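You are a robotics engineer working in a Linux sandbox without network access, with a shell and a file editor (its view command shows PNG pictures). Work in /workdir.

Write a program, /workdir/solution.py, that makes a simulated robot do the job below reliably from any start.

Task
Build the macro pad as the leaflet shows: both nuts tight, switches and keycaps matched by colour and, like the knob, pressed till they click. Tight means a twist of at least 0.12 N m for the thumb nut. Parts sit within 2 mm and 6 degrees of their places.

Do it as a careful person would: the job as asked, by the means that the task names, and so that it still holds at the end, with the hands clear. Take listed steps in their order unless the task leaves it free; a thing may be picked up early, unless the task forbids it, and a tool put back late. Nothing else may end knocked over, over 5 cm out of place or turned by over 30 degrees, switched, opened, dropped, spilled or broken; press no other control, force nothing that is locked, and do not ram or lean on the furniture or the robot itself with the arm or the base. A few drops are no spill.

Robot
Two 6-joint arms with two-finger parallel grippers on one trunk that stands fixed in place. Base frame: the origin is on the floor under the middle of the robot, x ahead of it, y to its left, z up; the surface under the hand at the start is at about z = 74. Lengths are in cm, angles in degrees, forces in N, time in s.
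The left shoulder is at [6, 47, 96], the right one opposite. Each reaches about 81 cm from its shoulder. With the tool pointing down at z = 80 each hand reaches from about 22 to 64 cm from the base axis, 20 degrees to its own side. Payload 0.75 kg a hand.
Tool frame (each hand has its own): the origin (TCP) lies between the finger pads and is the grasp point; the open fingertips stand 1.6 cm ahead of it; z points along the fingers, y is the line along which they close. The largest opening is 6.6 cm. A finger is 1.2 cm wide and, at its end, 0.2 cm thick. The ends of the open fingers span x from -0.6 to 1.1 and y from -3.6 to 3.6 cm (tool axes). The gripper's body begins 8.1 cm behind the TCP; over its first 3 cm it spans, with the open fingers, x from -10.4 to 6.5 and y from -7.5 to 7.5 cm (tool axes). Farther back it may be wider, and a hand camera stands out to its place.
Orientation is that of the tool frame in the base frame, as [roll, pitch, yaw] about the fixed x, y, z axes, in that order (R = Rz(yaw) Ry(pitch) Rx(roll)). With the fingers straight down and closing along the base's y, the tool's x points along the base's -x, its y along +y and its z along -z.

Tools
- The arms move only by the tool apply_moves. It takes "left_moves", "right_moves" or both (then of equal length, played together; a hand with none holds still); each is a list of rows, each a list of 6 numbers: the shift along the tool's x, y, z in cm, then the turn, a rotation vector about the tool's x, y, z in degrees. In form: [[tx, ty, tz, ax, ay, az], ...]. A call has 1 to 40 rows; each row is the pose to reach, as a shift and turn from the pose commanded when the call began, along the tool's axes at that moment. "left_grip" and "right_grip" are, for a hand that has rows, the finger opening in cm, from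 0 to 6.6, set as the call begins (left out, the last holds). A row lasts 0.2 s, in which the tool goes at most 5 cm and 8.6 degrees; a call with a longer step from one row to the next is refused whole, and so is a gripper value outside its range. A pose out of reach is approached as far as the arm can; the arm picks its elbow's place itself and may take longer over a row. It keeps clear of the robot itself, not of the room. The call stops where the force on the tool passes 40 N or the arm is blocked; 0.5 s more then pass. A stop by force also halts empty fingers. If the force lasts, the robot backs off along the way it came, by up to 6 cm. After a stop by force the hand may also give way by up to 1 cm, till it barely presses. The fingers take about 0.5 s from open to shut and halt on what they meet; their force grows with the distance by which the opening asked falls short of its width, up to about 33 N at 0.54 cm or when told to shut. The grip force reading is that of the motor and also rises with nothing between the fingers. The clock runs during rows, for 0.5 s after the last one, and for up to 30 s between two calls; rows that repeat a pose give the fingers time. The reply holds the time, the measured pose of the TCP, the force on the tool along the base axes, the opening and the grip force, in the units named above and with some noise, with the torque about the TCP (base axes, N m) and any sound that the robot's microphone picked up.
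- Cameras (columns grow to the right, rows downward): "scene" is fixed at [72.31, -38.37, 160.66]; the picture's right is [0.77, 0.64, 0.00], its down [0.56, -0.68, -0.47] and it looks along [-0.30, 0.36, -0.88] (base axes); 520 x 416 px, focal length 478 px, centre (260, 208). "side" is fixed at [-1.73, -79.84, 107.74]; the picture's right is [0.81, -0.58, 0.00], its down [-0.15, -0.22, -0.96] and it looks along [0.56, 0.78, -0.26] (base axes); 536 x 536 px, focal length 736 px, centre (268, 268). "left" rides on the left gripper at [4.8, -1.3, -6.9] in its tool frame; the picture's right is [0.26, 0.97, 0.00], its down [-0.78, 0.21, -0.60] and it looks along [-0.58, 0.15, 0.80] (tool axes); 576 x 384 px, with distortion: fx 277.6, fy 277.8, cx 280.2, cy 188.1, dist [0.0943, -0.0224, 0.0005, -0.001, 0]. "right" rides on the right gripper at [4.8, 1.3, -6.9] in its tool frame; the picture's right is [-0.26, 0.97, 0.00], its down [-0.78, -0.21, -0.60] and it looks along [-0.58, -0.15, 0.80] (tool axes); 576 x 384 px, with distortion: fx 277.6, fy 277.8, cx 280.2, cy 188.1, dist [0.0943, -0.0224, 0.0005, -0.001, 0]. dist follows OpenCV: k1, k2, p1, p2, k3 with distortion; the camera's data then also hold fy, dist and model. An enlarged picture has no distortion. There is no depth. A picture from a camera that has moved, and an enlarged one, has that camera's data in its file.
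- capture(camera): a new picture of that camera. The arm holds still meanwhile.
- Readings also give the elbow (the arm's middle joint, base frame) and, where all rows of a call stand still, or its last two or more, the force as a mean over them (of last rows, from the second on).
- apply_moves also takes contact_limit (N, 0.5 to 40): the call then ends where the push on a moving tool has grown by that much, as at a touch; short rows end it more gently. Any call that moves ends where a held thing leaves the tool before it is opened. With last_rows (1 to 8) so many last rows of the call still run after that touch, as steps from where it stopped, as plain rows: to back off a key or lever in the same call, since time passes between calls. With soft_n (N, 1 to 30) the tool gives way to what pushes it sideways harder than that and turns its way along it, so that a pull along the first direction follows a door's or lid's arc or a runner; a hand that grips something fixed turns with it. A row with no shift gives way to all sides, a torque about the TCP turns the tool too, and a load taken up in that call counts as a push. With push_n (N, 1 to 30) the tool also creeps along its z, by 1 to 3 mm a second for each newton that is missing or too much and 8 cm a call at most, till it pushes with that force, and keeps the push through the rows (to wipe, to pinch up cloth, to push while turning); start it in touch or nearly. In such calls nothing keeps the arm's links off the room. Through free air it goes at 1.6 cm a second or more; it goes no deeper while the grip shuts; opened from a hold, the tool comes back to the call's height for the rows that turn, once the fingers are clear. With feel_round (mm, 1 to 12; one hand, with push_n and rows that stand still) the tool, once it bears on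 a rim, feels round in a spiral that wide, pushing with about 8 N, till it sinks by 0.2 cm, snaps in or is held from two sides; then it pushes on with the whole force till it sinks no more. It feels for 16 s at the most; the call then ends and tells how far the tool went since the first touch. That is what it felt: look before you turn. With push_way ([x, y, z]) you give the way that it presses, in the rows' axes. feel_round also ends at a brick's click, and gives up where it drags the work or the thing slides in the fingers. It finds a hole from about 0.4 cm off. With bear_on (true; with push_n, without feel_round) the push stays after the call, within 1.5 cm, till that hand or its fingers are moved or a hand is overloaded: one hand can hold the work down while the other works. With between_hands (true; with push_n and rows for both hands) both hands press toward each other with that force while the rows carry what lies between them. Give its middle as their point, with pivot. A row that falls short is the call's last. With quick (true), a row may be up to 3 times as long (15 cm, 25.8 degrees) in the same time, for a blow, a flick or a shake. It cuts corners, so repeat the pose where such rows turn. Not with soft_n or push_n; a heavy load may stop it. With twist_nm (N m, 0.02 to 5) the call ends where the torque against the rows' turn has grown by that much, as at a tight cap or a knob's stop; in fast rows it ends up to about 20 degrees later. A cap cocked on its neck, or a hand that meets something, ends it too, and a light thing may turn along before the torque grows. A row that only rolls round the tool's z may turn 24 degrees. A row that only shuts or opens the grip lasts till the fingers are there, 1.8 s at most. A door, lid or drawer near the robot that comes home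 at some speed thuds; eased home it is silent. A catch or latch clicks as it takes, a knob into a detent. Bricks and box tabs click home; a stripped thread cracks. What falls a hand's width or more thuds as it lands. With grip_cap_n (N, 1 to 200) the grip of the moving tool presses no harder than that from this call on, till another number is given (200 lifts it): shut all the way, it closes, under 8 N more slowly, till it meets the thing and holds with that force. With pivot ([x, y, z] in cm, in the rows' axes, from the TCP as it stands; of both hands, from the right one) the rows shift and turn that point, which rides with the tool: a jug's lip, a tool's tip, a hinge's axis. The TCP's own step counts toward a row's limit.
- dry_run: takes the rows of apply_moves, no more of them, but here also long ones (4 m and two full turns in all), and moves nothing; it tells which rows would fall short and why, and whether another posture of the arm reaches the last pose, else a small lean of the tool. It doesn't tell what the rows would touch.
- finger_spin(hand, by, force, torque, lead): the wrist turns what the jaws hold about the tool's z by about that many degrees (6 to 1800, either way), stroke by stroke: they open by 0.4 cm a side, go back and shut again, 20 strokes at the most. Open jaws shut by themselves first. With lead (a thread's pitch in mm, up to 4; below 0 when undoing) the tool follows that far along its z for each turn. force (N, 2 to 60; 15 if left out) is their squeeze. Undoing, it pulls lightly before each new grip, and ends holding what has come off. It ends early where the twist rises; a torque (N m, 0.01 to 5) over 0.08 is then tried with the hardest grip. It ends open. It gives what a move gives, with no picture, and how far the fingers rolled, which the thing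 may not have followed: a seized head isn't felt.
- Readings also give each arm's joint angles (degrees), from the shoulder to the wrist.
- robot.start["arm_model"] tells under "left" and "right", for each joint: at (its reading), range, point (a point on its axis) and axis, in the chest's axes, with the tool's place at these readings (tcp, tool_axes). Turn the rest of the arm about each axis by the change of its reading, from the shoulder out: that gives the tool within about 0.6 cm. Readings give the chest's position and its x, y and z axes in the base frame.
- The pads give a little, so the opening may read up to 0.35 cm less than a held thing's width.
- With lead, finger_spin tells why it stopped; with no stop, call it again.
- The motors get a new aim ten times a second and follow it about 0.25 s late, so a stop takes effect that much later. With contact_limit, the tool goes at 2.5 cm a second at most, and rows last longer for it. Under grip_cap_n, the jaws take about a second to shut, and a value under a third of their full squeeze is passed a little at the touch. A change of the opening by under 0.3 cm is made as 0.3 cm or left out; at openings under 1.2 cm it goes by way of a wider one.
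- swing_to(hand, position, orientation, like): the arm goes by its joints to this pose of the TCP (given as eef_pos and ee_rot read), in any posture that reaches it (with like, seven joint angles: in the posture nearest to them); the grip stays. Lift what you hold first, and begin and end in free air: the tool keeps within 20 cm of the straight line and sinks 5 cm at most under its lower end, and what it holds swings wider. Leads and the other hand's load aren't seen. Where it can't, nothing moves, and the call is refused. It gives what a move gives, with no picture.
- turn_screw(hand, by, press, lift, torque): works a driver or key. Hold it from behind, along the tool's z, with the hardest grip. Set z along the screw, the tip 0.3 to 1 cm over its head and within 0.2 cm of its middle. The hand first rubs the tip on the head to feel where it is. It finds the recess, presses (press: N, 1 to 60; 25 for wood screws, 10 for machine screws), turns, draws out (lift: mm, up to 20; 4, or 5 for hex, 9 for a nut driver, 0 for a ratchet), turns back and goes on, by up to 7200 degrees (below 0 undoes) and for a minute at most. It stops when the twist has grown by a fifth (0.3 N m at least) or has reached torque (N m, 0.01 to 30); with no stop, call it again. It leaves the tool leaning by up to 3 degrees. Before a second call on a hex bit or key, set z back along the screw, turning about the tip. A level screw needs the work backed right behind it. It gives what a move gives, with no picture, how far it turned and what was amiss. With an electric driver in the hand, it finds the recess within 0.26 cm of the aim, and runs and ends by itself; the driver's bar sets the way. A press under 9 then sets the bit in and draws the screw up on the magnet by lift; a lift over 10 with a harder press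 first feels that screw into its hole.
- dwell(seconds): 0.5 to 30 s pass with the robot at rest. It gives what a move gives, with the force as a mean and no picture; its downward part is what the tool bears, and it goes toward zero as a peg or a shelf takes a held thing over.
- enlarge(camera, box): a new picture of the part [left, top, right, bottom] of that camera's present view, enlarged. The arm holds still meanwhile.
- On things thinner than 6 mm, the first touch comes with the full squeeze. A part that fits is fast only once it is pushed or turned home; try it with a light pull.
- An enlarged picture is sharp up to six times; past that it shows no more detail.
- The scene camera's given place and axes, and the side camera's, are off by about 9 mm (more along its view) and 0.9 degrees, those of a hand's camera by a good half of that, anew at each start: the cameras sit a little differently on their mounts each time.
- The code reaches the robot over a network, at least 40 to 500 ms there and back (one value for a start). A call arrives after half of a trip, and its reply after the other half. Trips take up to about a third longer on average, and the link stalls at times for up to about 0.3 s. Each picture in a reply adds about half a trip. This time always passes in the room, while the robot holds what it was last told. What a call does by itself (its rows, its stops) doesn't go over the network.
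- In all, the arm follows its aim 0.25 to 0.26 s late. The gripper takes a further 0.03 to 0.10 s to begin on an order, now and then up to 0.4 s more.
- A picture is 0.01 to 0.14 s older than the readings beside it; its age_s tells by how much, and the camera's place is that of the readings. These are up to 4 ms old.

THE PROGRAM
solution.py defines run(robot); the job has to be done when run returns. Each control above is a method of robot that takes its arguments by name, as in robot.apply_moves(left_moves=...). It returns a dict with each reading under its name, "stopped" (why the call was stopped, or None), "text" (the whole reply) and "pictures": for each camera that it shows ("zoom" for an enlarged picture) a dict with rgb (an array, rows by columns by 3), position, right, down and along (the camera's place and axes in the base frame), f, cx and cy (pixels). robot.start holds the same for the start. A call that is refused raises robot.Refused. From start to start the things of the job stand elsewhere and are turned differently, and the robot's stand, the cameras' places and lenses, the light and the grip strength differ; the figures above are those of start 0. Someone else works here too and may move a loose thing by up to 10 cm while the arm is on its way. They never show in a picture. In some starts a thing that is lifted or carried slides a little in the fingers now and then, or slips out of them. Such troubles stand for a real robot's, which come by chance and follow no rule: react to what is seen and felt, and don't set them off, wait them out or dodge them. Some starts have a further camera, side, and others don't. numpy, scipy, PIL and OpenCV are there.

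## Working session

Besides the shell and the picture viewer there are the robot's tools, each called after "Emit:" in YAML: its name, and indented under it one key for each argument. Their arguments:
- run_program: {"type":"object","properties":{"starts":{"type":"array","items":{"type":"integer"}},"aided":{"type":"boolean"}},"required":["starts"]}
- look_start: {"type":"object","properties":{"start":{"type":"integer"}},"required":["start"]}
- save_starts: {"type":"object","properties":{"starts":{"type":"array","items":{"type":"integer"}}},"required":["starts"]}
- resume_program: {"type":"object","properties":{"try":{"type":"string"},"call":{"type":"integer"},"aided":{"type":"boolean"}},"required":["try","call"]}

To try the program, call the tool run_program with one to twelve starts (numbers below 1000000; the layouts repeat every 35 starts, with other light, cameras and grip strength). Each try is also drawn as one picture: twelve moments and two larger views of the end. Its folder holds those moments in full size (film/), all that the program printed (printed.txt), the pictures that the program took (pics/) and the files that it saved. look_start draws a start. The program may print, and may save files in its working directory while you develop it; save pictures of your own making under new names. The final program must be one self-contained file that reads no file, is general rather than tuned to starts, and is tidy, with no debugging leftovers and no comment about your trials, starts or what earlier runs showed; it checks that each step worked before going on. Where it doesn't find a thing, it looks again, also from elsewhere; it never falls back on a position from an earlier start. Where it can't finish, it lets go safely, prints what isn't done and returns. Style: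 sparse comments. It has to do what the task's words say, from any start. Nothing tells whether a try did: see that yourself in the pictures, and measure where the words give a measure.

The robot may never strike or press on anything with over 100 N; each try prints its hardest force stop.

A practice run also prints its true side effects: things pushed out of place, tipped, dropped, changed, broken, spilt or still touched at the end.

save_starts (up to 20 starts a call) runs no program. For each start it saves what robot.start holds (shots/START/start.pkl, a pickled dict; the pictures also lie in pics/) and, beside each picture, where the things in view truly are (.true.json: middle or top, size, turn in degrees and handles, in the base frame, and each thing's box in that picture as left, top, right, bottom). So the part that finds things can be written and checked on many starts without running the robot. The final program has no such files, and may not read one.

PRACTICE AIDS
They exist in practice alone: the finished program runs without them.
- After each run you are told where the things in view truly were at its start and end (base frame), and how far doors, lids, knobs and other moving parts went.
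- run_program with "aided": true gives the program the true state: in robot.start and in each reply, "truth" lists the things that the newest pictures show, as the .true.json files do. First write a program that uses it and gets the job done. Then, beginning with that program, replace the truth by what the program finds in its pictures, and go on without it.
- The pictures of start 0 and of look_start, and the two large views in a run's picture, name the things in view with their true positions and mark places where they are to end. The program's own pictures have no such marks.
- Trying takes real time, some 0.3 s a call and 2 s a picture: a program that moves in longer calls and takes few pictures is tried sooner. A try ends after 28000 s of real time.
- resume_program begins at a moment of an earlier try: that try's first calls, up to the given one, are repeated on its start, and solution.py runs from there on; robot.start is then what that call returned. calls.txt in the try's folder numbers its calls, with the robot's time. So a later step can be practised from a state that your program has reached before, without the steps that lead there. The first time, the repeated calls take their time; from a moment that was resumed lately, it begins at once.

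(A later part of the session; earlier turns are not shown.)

```bash
cd /workdir && wc -l src/*.py dev/*.py tools/*.py solution.py && cat solution.py && cat dev/load.py dev/wrap.py
```

```text
    86 src/a_math.py
   157 src/b_shapes.py
   165 src/c_fit.py
   225 src/d_arm.py
   135 src/e_world.py
   101 src/f_move.py
   226 src/g_find.py
   222 src/h_handle.py
   131 src/i_tow.py
   224 src/j_build.py
   100 dev/exp.py
    15 dev/kin.py
    44 dev/lib.py
     5 dev/load.py
    34 dev/replay.py
    60 dev/shapecls.py
    23 dev/survey_rec.py
    75 dev/wrap.py
    23 tools/cal1.py
    32 tools/cal2.py
    24 tools/cal3.py
    12 tools/cal4.py
    13 tools/cal5.py
    35 tools/col1.py
    40 tools/col2.py
    41 tools/det1.py
    18 tools/det2.py
    32 tools/f1.py
    16 tools/fr1.py
    16 tools/fr2.py
    44 tools/geo.py
    43 tools/geo1.py
    33 tools/geo2.py
    30 tools/geo3.py
    14 tools/mont.py
     9 tools/mos.py
    26 tools/rect.py
     8 tools/sub.py
     6 tools/sv.py
    10 tools/t1.py
    13 solution.py
  2566 total
import sys; sys.path.insert(0,'/workdir/dev')
from load import load; load(globals()); exec(open('/workdir/dev/wrap.py').read())
trace(Job,'take','put_down','tow','find_large','survey','offer','persist','recover','press_top')
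def run(robot):
    job=Job(robot)
    try:
        job.find_all();listing(job)
        for k,a in enumerate(job.steps()):
            dump(job,f'{NCALL[0]}_s{k}.pkl')
            if not job.persist(*a):print('FAILED',a[0]);break
        job.park(job.builder)
    except Exception:print(traceback.format_exc()[-400:])
    print('cpu',round(time.process_time()),'real',round(time.time()-T0))
import glob,sys
def load(g,skip=()):
    for f in sorted(glob.glob('/workdir/src/*.py')):
        if f.split('/')[-1][0] not in skip: exec(compile(open(f).read(),f,'exec'),g)
    g['np'].set_printoptions(precision=2,suppress=True,linewidth=200)
# dev wrapper: logging, overlays, snapshots. exec after load(globals())
import pickle,os,re,time,types,traceback
NAMES={'macro pad case':'case','circuit board':'board','switch plate':'plate','thumb nut':'nut','pad switch':'switch','pad keycap':'cap'}
NCALL=[0];DEPTH=[0];os.makedirs('ov',exist_ok=True);T0=time.time()
def log(*a):open('log.txt','a').write(' '.join(str(x) for x in a)+'\n')
def draw(pic,items,name=None,s=1):
    im=cv2.resize(pic.rgb[...,::-1],None,fx=s,fy=s,interpolation=cv2.INTER_CUBIC)
    for shape,pose in items:
        P,_,_=outline(pic,shape,pose,7,[i for i in items if i[0] is not shape])
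        for u in (pic.project(apply(pose,P))+0.5)*s-0.5: cv2.circle(im,tuple(int(x*16) for x in u),12,(0,0,255),-1,cv2.LINE_AA,4)
    if name:cv2.imwrite(name,im)
    return im
def txt(r,h='left'):
    keep=[l for l in r['text'].split('\n') if not l.startswith(('left_','right_','chest','time')) and 'joints allow' not in l]
    return f"{r[h+'_eef_pos']} F{r[h+'_wrist_force']} Tz{r[h+'_ft_torque'][2]} w{r[h+'_width']} g{r[h+'_gripper_force']} "+' / '.join(k[:90] for k in keep)
_call=Arm.call
def call(s,name,**k):
    r=_call(s,name,**k);NCALL[0]+=1
    a=' '.join(f'{x}={y:.2f}' if isinstance(y,float) else f'{x}={y}' if not x.endswith('_moves') else f'{len(y)}r' for x,y in k.items()).replace(s.hand+'_','')
    log(f"{NCALL[0]} {s.state['time']:.0f}s {s.hand[0]} {name[:5]} {a}",'-> '+txt({**s.state,**r},s.hand) if name!='enlarge' else '')
    return r
Arm.call=call
def kind_of(shape):return next((k for k,v in SHAPES.items() if v is shape),'pad')
def hook(name):
    f=globals()[name]
    def g(pic,*a,**k):
        DEPTH[0]+=1
        try:r=f(pic,*a,**k)
        finally:DEPTH[0]-=1
        if DEPTH[0]==0:
            if name=='identify':sh,best,P=SHAPES[r[0]],r[1],pic.local(frame(a[0]))
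            else:sh,best,P=a[0],(r[0] if name=='search' else r),(a[1][0] if name=='search' else a[1])
            log('     ',name,kind_of(sh),round(best.score,2),best.count,gap(P,best.pose),colour_of(pic,r[0],best.pose) if name=='identify' else '')
            pic.items={**getattr(pic,'items',{}),id(sh):(sh,best.pose)}
            if not hasattr(pic,'n'):pic.n=NCALL[0]
            draw(pic,list(pic.items.values()),f'ov/{pic.n}.jpg')
        return r
    globals()[name]=g
for n in('fit','search','identify'):hook(n)
def quiet(f):
    def g(*a,**k):
        DEPTH[0]+=1
        try:return f(*a,**k)
        finally:DEPTH[0]-=1
    return g
end_for_end=quiet(end_for_end);Finder.scan=quiet(Finder.scan)
def trace(cls,*names,show=lambda r:r):
    for name in names:
        def make(f,name):
            def g(s,*a,**k):
                d=[str(x) if isinstance(x,(Thing,str,int,complex)) else x.hand if isinstance(x,Arm) else f'way({x.arm.hand} a{x.angle} s{x.skew} l{x.lean} o{x.opening:.1f} c{getattr(x,"cost",0):.1f} {None if x.goal is None else x.goal[:2,3]})' if isinstance(x,Way) else '' for x in a]
                log('>>',name,*d,f'[{time.time()-T0:.0f}]');r=f(s,*a,**k);log('<<',name,r if isinstance(r,(bool,float,str,Thing,np.ndarray,np.bool_)) else '');return r
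            return g
        setattr(cls,name,make(getattr(cls,name),name))
def register():
    m=sys.modules.setdefault('snap',types.ModuleType('snap'))
    for c in list(globals().values()):
        if isinstance(c,type) and c.__name__ in('Arm','World','Thing','Shape','View','Picture','Fit','Job','Way'):c.__module__='snap';setattr(m,c.__name__,c)
def dump(job,name):
    register();rb=job.builder.robot
    for a in job.arms:a.robot=None
    st={x:job.state.pop(x) for x in('pictures','truth') if x in job.state}
    pickle.dump((job,NCALL[0]),open(name,'wb'))
    for a in job.arms:a.robot=rb
    job.state.update(st)
def restore(name,robot):
    register();job,NCALL[0]=pickle.load(open(name,'rb'))
    for a in job.arms:a.robot=robot
    job.state.update(robot.start)
    for t in job.things()+[s[2] for s in job.world.sightings if s[2] is not None]:
        t.spread=PROPPED if t.spread[2]>1 else RESTING if np.array_equal(t.spread,RESTING) else t.spread
        if t is not job.pad:t.shape=SHAPES[t.kind]
    return job
def listing(job):
    log('things',' | '.join(f'{t} {t.place[:2].round(1)} {yaw_of(t.pose):.0f} {t.score:.2f}' for t in job.things()),'leaflet',job.leaflet)
```

```bash
cd /workdir && cat src/a_math.py src/d_arm.py
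```

```text
import copy
import itertools

import cv2
import numpy as np
from scipy.spatial import ConvexHull
from scipy.spatial.transform import Rotation

TABLE = 74.0
UP = np.array([0.0, 0.0, 1.0])


# ---------------------------------------------------------------- geometry

def turn(vector):
    return cv2.Rodrigues(np.radians(np.asarray(vector, float)))[0]


def turn_of(R):
    return np.degrees(Rotation.from_matrix(R[:3, :3]).as_rotvec())


def frame(p=(0, 0, 0), R=None):
    M = np.eye(4)
    M[:3, 3] = p
    if R is not None:
        M[:3, :3] = R[:3, :3]
    return M


def flat(x, y, z=TABLE, yaw=0.0):
    return frame((x, y, z), turn((0, 0, yaw)))


def lifted(M, height):
    return frame((0, 0, height)) @ M


def inv(M):
    return frame(-M[:3, :3].T @ M[:3, 3], M[:3, :3].T)


def apply(M, points):
    return np.asarray(points, float) @ M[:3, :3].T + M[:3, 3]


def step(six):
    return frame(six[:3], turn(six[3:]))


def gap(A, B):
    """Shift and turn from A to B, in A's axes."""
    D = inv(A) @ B
    return np.r_[D[:3, 3], turn_of(D)]


def yaw_of(M):
    return np.degrees(np.arctan2(M[1, 0] - M[0, 1], M[0, 0] + M[1, 1]))


def tilt_of(M):
    return np.degrees(np.arccos(np.clip(M[2, 2], -1, 1)))


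def wrap(angle, period=360.0):
    return (angle + period / 2) % period - period / 2


def norm(v):
    return float(np.linalg.norm(v))


def unit(v):
    v = np.asarray(v, float)
    return v / (np.linalg.norm(v, axis=-1, keepdims=True) + 1e-12)


def planar(points):
    """Places on the table, as complex numbers."""
    return np.asarray(points)[..., 0] + 1j * np.asarray(points)[..., 1]


def margin(spots, centre, axis, half):
    """Distance of planar spots from a rectangle."""
    local = (spots - centre) / axis
    return np.hypot(np.maximum(np.abs(local.real) - half[0], 0), np.maximum(np.abs(local.imag) - half[1], 0))


# ---------------------------------------------------------------- the arms

AXES = (2, 1, 1, 2, 1, 2)
LINKS = ((0, 0, 0), (0, 0, 0), (5.955, 0, 30), (0, 0, 30), (0, 0, 0), (0, 0, 0))
HAND = 20.0
LOWEST, HIGHEST = np.array([-120, -95, 22, -100, 12, -168.0]), np.array([120, 67.5, 165, 100, 120, 168.0])
PLAY = np.array([0.28, 0.68, 0.3, 0.05, 0.03, 0.25])
GIVE = np.array([0, 0.2, 0.2, 0, 0, 0])
MOUNT = {'left': frame((4.8, -1.3, -6.9), turn((-31.15, -24.0, 72.5))),
         'right': frame((4.8, 1.3, -6.9), turn((-25.66, -33.42, 100.83)))}
DOWN = np.diag([-1.0, 1.0, -1.0, 1.0])


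class Trouble(Exception):
    pass


def downward(point, yaw=0.0, lean=0.0):
    """A tool pose; at yaw 0 the camera is on the side of -x and a lean points the fingers toward +x."""
    return frame(point, turn((0, 0, yaw)) @ turn((0, -lean, 0))) @ DOWN


def loads(q):
    """How each of three flex terms bends the joints."""
    a = np.radians(q)
    upper, fore = np.sin(a[1] + 0.196), np.sin(a[1] + a[2])
    hand = fore * np.cos(a[4]) + np.cos(a[1] + a[2]) * np.sin(a[4]) * np.cos(a[3])
    out = np.zeros((6, 3))
    out[1, 0], out[2, 1], out[4, 2] = upper + 0.6 * fore + 0.15 * hand, fore + 0.3 * hand, hand
    return out


def sag(q):
    return np.array([0, -0.9 * loads(q)[1, 0], -0.55, 0, 0, 0])


class Arm:
    """One arm. Poses are true ones: errors holds its joint offsets, flex and camera mount."""

    def __init__(self, robot, state, hand):
        self.robot, self.state, self.hand = robot, state, hand
        side = 1 if hand == 'right' else -1
        self.signs = np.array([side, 1, 1, side, 1, side])
        self.shoulder = np.array([6.0, -47.0 * side, 96.0])
        self.lens = state['pictures'][hand]
        self.errors, self.lag, self.white = np.zeros(15), np.zeros(6), np.zeros(2)
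        self.parked = self.clicked = False

    def call(self, name, **arguments):
        reply = getattr(self.robot, name)(**arguments)
        self.state.update(reply)
        self.clicked |= any(line.startswith('heard') and ('snap' in line or 'click' in line)
                            for line in reply['text'].splitlines())
        return reply

    def reading(self, name):
        return np.array(self.state[f'{self.hand}_{name}'], float)

    def chain(self, q):
        frames = [frame(self.shoulder)]
        for axis, link, angle in zip(AXES, LINKS, q * self.signs):
            frames.append(frames[-1] @ frame(link, turn(np.eye(3)[axis] * angle)))
        return frames[1:] + [frames[-1] @ frame((0, 0, HAND))]

    def rates(self, frames, pose):
        """Shift and turn of a pose that rides on the hand, in its own axes, per degree of each joint."""
        axes = np.array([F[:3, k] for F, k in zip(frames, AXES)]) * self.signs[:, None]
        levers = pose[:3, 3] - np.array([F[:3, 3] for F in frames[:6]])
        return np.c_[np.radians(np.cross(axes, levers)) @ pose[:3, :3], axes @ pose[:3, :3]].T

    def joints(self):
        """The joint readings, sharpened by the finer reading of the TCP."""
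        q = np.delete(self.reading('joint angles'), 2)
        frames = self.chain(q)
        read = frame(self.reading('eef_pos'), Rotation.from_euler('xyz', self.reading('ee_rot'), True).as_matrix())
        weight = np.array([5, 5, 5, 1, 1, 1.0])
        A = np.r_[self.rates(frames, frames[-1]) * weight[:, None], np.eye(6)]
        return q + np.linalg.lstsq(A, np.r_[gap(frames[-1], read) * weight, np.zeros(6)], rcond=None)[0]

    def bend(self, q):
        return self.errors[:6] + loads(q) @ self.errors[6:9]

    def tool(self, q=None):
        q = self.joints() if q is None else q
        return self.chain(q + self.bend(q))[-1]

    def mount(self):
        return MOUNT[self.hand] @ step(self.errors[9:])

    def solve(self, pose):
        """Joint readings that put the tool at a pose; None if it is out of reach."""
        wrist = pose[:3, 3] - HAND * pose[:3, 2] - self.shoulder
        out, upper, fore = np.hypot(*wrist[:2]), norm(LINKS[2]), norm(LINKS[3])
        cosine = (wrist @ wrist - upper ** 2 - fore ** 2) / (2 * upper * fore)
        if abs(cosine) >= 1:
            return None
        elbow, kink = np.arccos(cosine), np.arctan2(LINKS[2][0], LINKS[2][2])
        rise = np.arctan2(out, wrist[2]) - np.arctan2(fore * np.sin(elbow), upper + fore * cosine)
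        q = np.degrees([np.arctan2(wrist[1], wrist[0]), rise - kink, elbow + kink])
        W = (turn((0, 0, q[0])) @ turn((0, q[1] + q[2], 0))).T @ pose[:3, :3]
        q = np.r_[q, np.degrees([np.arctan2(W[1, 2], W[0, 2]), np.arccos(np.clip(W[2, 2], -1, 1)),
                                 np.arctan2(W[2, 1], -W[2, 0])])] * self.signs
        q = q - self.bend(q - self.bend(q))
        return q if np.all((q > LOWEST) & (q < HIGHEST)) else None

    def bearing(self, point):
        return np.degrees(np.arctan2(point[1] - self.shoulder[1], point[0] - self.shoulder[0]))

    def reach(self, spots):
        return np.abs(spots - planar(self.shoulder))

    def vantage(self, point, distance, yaw, slant):
        """The tool's pose from which a point shows above the fingers."""
        ray = turn((0, 0, self.bearing(point))) @ turn((0, -slant, 0)) @ -UP
        down = unit(np.cross(ray, turn((0, 0, yaw))[:, 1]))
        camera = frame(point - distance * ray, np.c_[np.cross(down, ray), down, ray] @ turn((-23.7, 0, 0)))
        return camera @ inv(self.mount())

    def play(self, path, grip=None, hold=0, loaded=False, **options):
        """Run the joints through a path, one row each, aiming ahead by their sag and friction."""
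        before = last = self.joints()
        start, rows, way = self.chain(before + sag(before) + self.lag)[-1], [], np.zeros(6)
        for q in path:
            way, last = np.clip(way + (q - last) / 0.12, -1, 1), q
            aim = q + sag(q) + PLAY * way
            rows.append(gap(start, self.chain(aim)[-1]).tolist())
        options[f'{self.hand}_moves'] = rows + rows[-1:] * hold
        if grip is not None:
            options[f'{self.hand}_grip'] = float(np.clip(grip, 0, 6.6))
        reply = self.call('apply_moves', **options)
        now = self.joints()
        lag = aim - now - sag(now)
        due = np.where(np.abs(now - before) > 0.5, PLAY * way, np.clip(lag, -PLAY, PLAY))
        self.lag = due if reply['stopped'] else lag if loaded else due + np.clip(0.6 * (lag - due), -0.25, 0.25)
        return reply

    def stay(self, grip=None, rows=1, **options):
        options[f'{self.hand}_moves'] = [[0.0] * 6] * rows
        if grip is not None:
            options[f'{self.hand}_grip'] = float(np.clip(grip, 0, 6.6))
        return self.call('apply_moves', **options)

    def lean(self, force):
        """Bear down harder by a force, straight, through the give of the shoulder and the elbow."""
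        q = self.joints()
        frames = self.chain(q)
        sink = frames[-1][2, :3] @ self.rates(frames, frames[-1])[:3]
        first = q + sag(q) + self.lag
        aim = first - GIVE * np.degrees(sink) / 100 * force
        hop = gap(self.chain(first)[-1], self.chain(aim)[-1])
        reply = self.call('apply_moves', **{f'{self.hand}_moves': [(hop * s).tolist() for s in (0.33, 0.67, 1, 1)]})
        now = self.joints()
        self.lag = -sag(now) if reply['stopped'] else aim - now - sag(now)
        return reply

    def line(self, start, end, pace=2.0):
        """Joints along the straight line between two poses."""
        hop = gap(start, end)
        path = [self.solve(start @ step(hop * s)) for s in easing(max(norm(hop[:3]) / pace, norm(hop[3:]) / 5))]
        if path[-1] is None:
            raise Trouble(f'the {self.hand} hand cannot reach {end[:3, 3].round(1)}')
        return [q for q in path if q is not None]

    def slide(self, pose, pace=2.0, **options):
        return self.follow(self.line(self.tool(), pose, pace), **options)

    def follow(self, path, **options):
        for k in range(0, len(path), 34):
            reply = self.play(path[k:k + 34], **options)
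            if reply['stopped']:
                break
        return reply

    def miss(self, pose, point):
        """Where a point of the tool has yet to go, in base axes, and the turn that is left."""
        here = self.tool() @ frame(point)
        return apply(pose, point) - here[:3, 3], gap(here, pose)[3:]

    def nudge(self, pose, point, drop, **options):
        """One step: down, and sideways onto a pose by the wrist, which sticks least, unless that is far off."""
        q, (off, twist) = self.joints(), self.miss(pose, point)
        frames = self.chain(q + self.bend(q))
        here = frames[-1] @ frame(point)
        J = self.rates(frames, here)
        J[:3] = here[:3, :3] @ J[:3]
        if norm(off[:2]) > 0.3 or norm(twist[:2]) > 1.3:
            change = np.linalg.solve(J, np.r_[off[:2], -drop, twist])
        else:
            weight = np.array([30, 30, 0, 1, 1, 3])
            change = np.linalg.solve(J, np.r_[0, 0, -drop, 0, 0, 0])
            change[3:] += np.linalg.lstsq(J[:, 3:] * weight[:, None], np.r_[off, twist] * weight, rcond=None)[0]
        reply = self.play([q + change * 0.6, q + change], **options)
        if reply['stopped']:
            raise Trouble(reply['stopped'])

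    def settle(self, pose, point=(PAD_X, 0, TIP_Z), side=0.1, height=0.2):
        for _ in range(4):
            off, twist = self.miss(pose, point)
            if norm(off[:2]) < side and abs(off[2]) < height and norm(twist[:2]) < 1.3 and abs(twist[2]) < 0.6:
                break
            self.nudge(pose, point, -off[2] * (abs(off[2]) > height))

    def sink(self, pose, point=(PAD_X, 0, TIP_Z), near=0.08):
        """Step down to a pose, or till something bears the tool; how far above the pose it ends."""
        height, extra, free = -self.miss(pose, point)[0][2], 0.0, 3.0
        for _ in range(16):
            if height < near:
                break
            self.nudge(pose, point, min(height, 0.22) + extra, loaded=True)
            before, height = height, -self.miss(pose, point)[0][2]
            force = self.reading('wrist_force')[2]
            if before - height < 0.08:
                if force > free + 3:
                    break
                extra += 0.07
        return height


def easing(need):
    """Shares of the way for rows that start and end gently and are at most 1 / need long."""
    count = int(np.ceil(need)) + 3
    speed = np.minimum(np.minimum(np.arange(1, count + 1) / 2, np.arange(count, 0, -1) ** 1.5 / 6), 1)
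    return np.cumsum(speed) / speed.sum()
```

```bash
cd /workdir && cat src/j_build.py
```

```text
# ---------------------------------------------------------------- building the pad

ORDER = ('yellow', 'orange', 'red', 'pink', 'purple', 'blue', 'green')
# Height of a part's foot when it is home; above that, where it first meets the pad and where it rests when entered.
FITS = {'board': (FLOOR, 0.6, 0.0), 'plate': (RIM, 1.5, 0.0), 'nut': (DECK, 1.0, 0.5),
        'switch': (RIM, 0.5, 0.12), 'cap': (RIM + 1.15, 0.35, 0.12), 'knob': (FLOOR + 1.4, 1.2, 0.2)}
STROKE, TIGHT = (140, -120), 0.19
PROBES = np.r_[0, 0, 0.08 * HEADINGS[[0, 8, 4, 12]], 0.15 * HEADINGS[[2, 10, 6, 14]]]


class Job(Tower):
    def offer(self, seat):
        """Enter the held part into its seat."""
        arm, thing = self.builder, self.held
        _, entry, rest = FITS[thing.kind]
        home = self.placings(thing.kind, thing.grasp, seat)[0]
        for attempt, probe in enumerate(PROBES):
            if attempt % 4 == 0:
                above = lifted(self.pad.pose @ home @ inv(thing.grasp), entry + 3)
                asides = [(x, y, 0) for y in (7.5, -8.5) for x in (0, 3, -3)] * (thing.kind in LARGE)
                self.travel(arm, next((above @ frame(p) for p in asides if self.usable(arm, above @ frame(p))), above))
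                self.gauge()
                if not self.sight_pad(View(arm, apply(self.pad.pose, home[:3, 3]), 24 if thing.kind in LARGE else 12)):
                    raise Trouble('the pad is not where it was')
                if thing.kind in LARGE:
                    self.check(arm.slide(above))
            pose, point = frame((probe.real, probe.imag, 0)) @ self.pad.pose @ home @ inv(thing.grasp), thing.grasp[:3, 3]
            self.check(arm.slide(lifted(pose, entry + 0.35), pace=1.0))
            arm.settle(lifted(pose, entry + 0.3), point, 0.08)
            height = arm.sink(lifted(pose, rest - 0.15), point) + rest - 0.15
            log('   OFFER', thing, attempt, round(height, 2), *arm.miss(pose, point))
            if height < (entry + rest) / 2 + 0.1 * (thing.kind == 'nut'):
                return
        raise Trouble(f'the {thing} does not enter its place')

    def hover(self, seat, height):
        """Stand the empty hand over a seat, its fingers closing across the rows of keys."""
        grasp = inv(tips(height * UP))
        pose = self.pad.pose @ self.placings('cap', grasp, seat)[0] @ inv(grasp)
        self.travel(self.builder, lifted(pose, 3.5), 3.0)
        return inv(self.pad.pose) @ pose

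    def inspect(self, kind, seat, heights=(0.0,)):
        """How a part lies against its seat, seen in one picture with the pad; None if it is not there."""
        view = View(self.builder, apply(self.pad.pose, seat[:3, 3] + 0.5 * UP), 22 if kind in LARGE else 11)
        pad = self.sight_pad(view, blockers=[(SHAPES[kind], view.local(self.pad.pose @ lifted(seat, heights[-1] / 2)))])
        due = (pad.pose if pad else view.local(self.pad.pose)) @ seat
        spread = (0.2, 0.2, 0.3, 5, 5, 3) if kind in LARGE else (0.03, 0.03, 0.5, 2, 2, 2)
        blockers = [(self.pad.shape, due @ inv(seat))]
        found = max((fit(view, SHAPES[kind], due @ frame(h * UP), spread, 0.15, blockers, spacing=3) for h in heights),
                    key=lambda f: f.score)
        off = gap(due, found.pose)
        log('   INSPECT', kind, round(found.score, 2), off, bool(pad))
        return off if found.score > 0.58 and norm(off[:2]) < 0.16 and norm(off[3:5]) < (2.5 if kind in LARGE else 6) else None

    def mount(self, kind, seat):
        self.pad.shape = self.pad.shape.joined(SHAPES[kind], seat, kind != 'plate')
        self.world.move(self.pad, self.pad.pose)
        self.missing = None

    def lay(self, again, kind):
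        arm, seat = self.builder, frame(FITS[kind][0] * UP)
        if again:
            self.hover(seat, 4)
        off = self.inspect(kind, seat) if again else None
        if off is None or off[2] > 0.3:
            thing = self.fetch(kind, None, seat)
            self.hints.append(thing.spot)
            self.offer(seat)
            self.let_go(0.7)
            self.check(arm.slide(lifted(arm.tool(), 4)))
            off = self.inspect(kind, seat)
            if off is None or off[2] > 0.3:
                self.loose.append(thing)
                raise Trouble(f'the {kind} does not lie flat in its place')
        self.loose = [t for t in self.loose if t.kind != kind]
        self.mount(kind, seat)
        self.stage += 1

    def stroke(self, seat, height):
        """Grip the nut and turn it clockwise for one stroke; whether it is tight."""
        arm, centre = self.builder, apply(self.pad.pose, seat[:3, 3] + (max(height, 0) + HOLDS['nut'][0]) * UP)

        def at(angle, above=0.0):
            return tips(centre + above * UP, arm.bearing(centre) + angle)

        def angle_now():
            return wrap(yaw_of(arm.tool() @ DOWN) - arm.bearing(centre))

        if arm.tool()[2, 3] > at(0, 1.5)[2, 3]:
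            self.travel(arm, at(STROKE[0], 2), 2.8)
            self.check(arm.slide(at(STROKE[0], 0.3), pace=0.6))
        else:
            way_back = STROKE[0] - angle_now()
            self.check(arm.follow([arm.solve(at(STROKE[0] - way_back * (1 - s), 0.2)) for s in easing(way_back / 18)], quick=True))
        arm.settle(at(STROKE[0], 0.2), side=0.13, height=0.3)
        arm.sink(at(STROKE[0]), near=0.15)
        arm.stay(0, 2)
        if abs(arm.reading('width') - HOLDS['nut'][1]) > 0.22:
            raise Trouble('the nut is not between the fingers')
        guard = {'twist_nm': 0.14} if height < 0.22 else {}
        reply = arm.play([arm.solve(at(a)) for a in np.linspace(*STROKE, 34)[1:]], loaded=True, **guard)
        twists = [0.0]
        if reply['stopped'] or arm.reading('ft_torque')[2] > TIGHT:
            for angle in np.arange(angle_now(), -160, -5)[1:13]:
                self.check(arm.play([arm.solve(at(angle))], hold=2, loaded=True))
                twists.append(arm.reading('ft_torque')[2])
                if min(twists[-2:]) > TIGHT + 0.05:
                    break
        log('   STROKE', round(angle_now()), bool(reply['stopped']), arm.reading('ft_torque'), np.array(twists))
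        arm.stay(2.8, 2)
        return min(twists[-2:]) > TIGHT

    def screw(self, again, end):
        arm, seat, heights = self.builder, frame((*STUDS[end], DECK)), (0, 0.25, 0.5, 0.75)
        if again:
            self.hover(seat, 1)
        if not again or self.inspect('nut', seat, heights) is None:
            self.fetch('nut', None, seat)
            self.offer(seat)
            self.let_go(1.0)
        tight = False
        for _ in range(8):
            off = self.inspect('nut', seat, heights)
            if off is None:
                self.lose('nut', None, planar(apply(self.pad.pose, seat[:3, 3])))
                raise Trouble('the nut is not on its stud')
            if tight and off[2] < 0.12:
                self.nuts[end] = True
                return self.mount('nut', seat)
            tight = any(self.stroke(seat, off[2] - 0.06 * k) for k in range(3))
            self.check(arm.slide(lifted(arm.tool(), 3.5)))
        raise Trouble('the nut does not run down')

    def press(self):
        """Bear down harder and harder till it clicks."""
        arm = self.builder
        for _ in range(10):
            if arm.clicked or arm.lean(5)['stopped'] or arm.reading('wrist_force')[2] > 30:
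                break
        log('   PRESS', arm.clicked, arm.reading('wrist_force'))

    def press_top(self, kind, seat, height):
        arm = self.builder
        local = self.hover(seat, height + (1.15 if kind == 'switch' else SHAPES[kind].points[:, 2].max()))
        self.inspect(kind, seat, (height,))
        pose = self.pad.pose @ local
        self.check(arm.slide(lifted(pose, 0.8), pace=1.0, grip=0.65))
        arm.settle(lifted(pose, 0.7), side=0.08)
        arm.sink(lifted(pose, -0.3))
        self.press()
        arm.play([arm.joints()])
        self.check(arm.slide(lifted(pose, 3), pace=1.0))
        arm.stay(3.0, 2)

    def click(self, again, kind, colour, place):
        arm, seat, heights = self.builder, frame((*place, FITS[kind][0])), (0, 0.2, 0.4)
        if again:
            self.hover(seat, 1)
        arm.clicked = False
        if not again or self.inspect(kind, seat, heights) is None:
            self.fetch(kind, colour, seat)
            arm.clicked = False
            self.offer(seat)
            self.press()
            self.let_go()
        for attempt in range(3):
            off = self.inspect(kind, seat, heights)
            if off is None:
                self.lose(kind, colour, planar(apply(self.pad.pose, seat[:3, 3])))
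                raise Trouble(f'the {kind} is not in its place')
            if off[2] < (0.13 if arm.clicked else 0.03 if attempt else -1):
                return self.mount(kind, seat)
            self.press_top(kind, seat, off[2])
        raise Trouble(f'the {kind} does not click home')

    def lose(self, kind, colour, spot):
        self.missing = kind, colour
        self.hints.append(spot)

    def recover(self):
        """Empty the hands and raise them, then look for the pad."""
        thing, arm = self.held, self.holder
        if thing is not None and arm.reading('width') < 0.6:
            self.held = None
            self.world.move(thing, arm.tool() @ thing.grasp)
            self.loose += [thing] * (thing.kind in LARGE)
            self.lose(thing.kind, thing.colour, thing.spot)
        for arm in self.arms:
            if not arm.parked:
                arm.play([arm.joints()])
                if self.held is None and arm.reading('width') < 2.5:
                    arm.stay(2.6, 2)
                arm.slide(lifted(arm.tool(), np.clip(TABLE + 9 - arm.tool()[2, 3], 0.5, 4)), pace=1.0)
        if self.held is not None:
            goal = self.free_pose(self.holder, thing, thing.grasp)
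            if goal is None:
                raise Trouble(f'there is no room to put the {thing} down')
            self.put_down(goal)

    def steps(self):
        yield 'the board', self.lay, 'board'
        yield 'the plate', self.lay, 'plate'
        for end in (0, 1):
            yield f'nut {end + 1}', self.screw, end
        for kind in ('switch', 'cap'):
            for colour in ORDER:
                yield f'the {colour} {kind}', self.click, kind, colour, SEATS[colour]
        yield 'the knob', self.click, 'knob', None, ENCODER

    def persist(self, name, action, *arguments):
        for attempt in range(6):
            try:
                if attempt:
                    self.recover()
                    self.check_pad()
                self.bring_pad()
                action(attempt > 0, *arguments)
                return True
            except (Trouble, self.builder.robot.Refused) as trouble:
                print(f'{name}: {str(trouble)[:90]}', NCALL)
        return False
```

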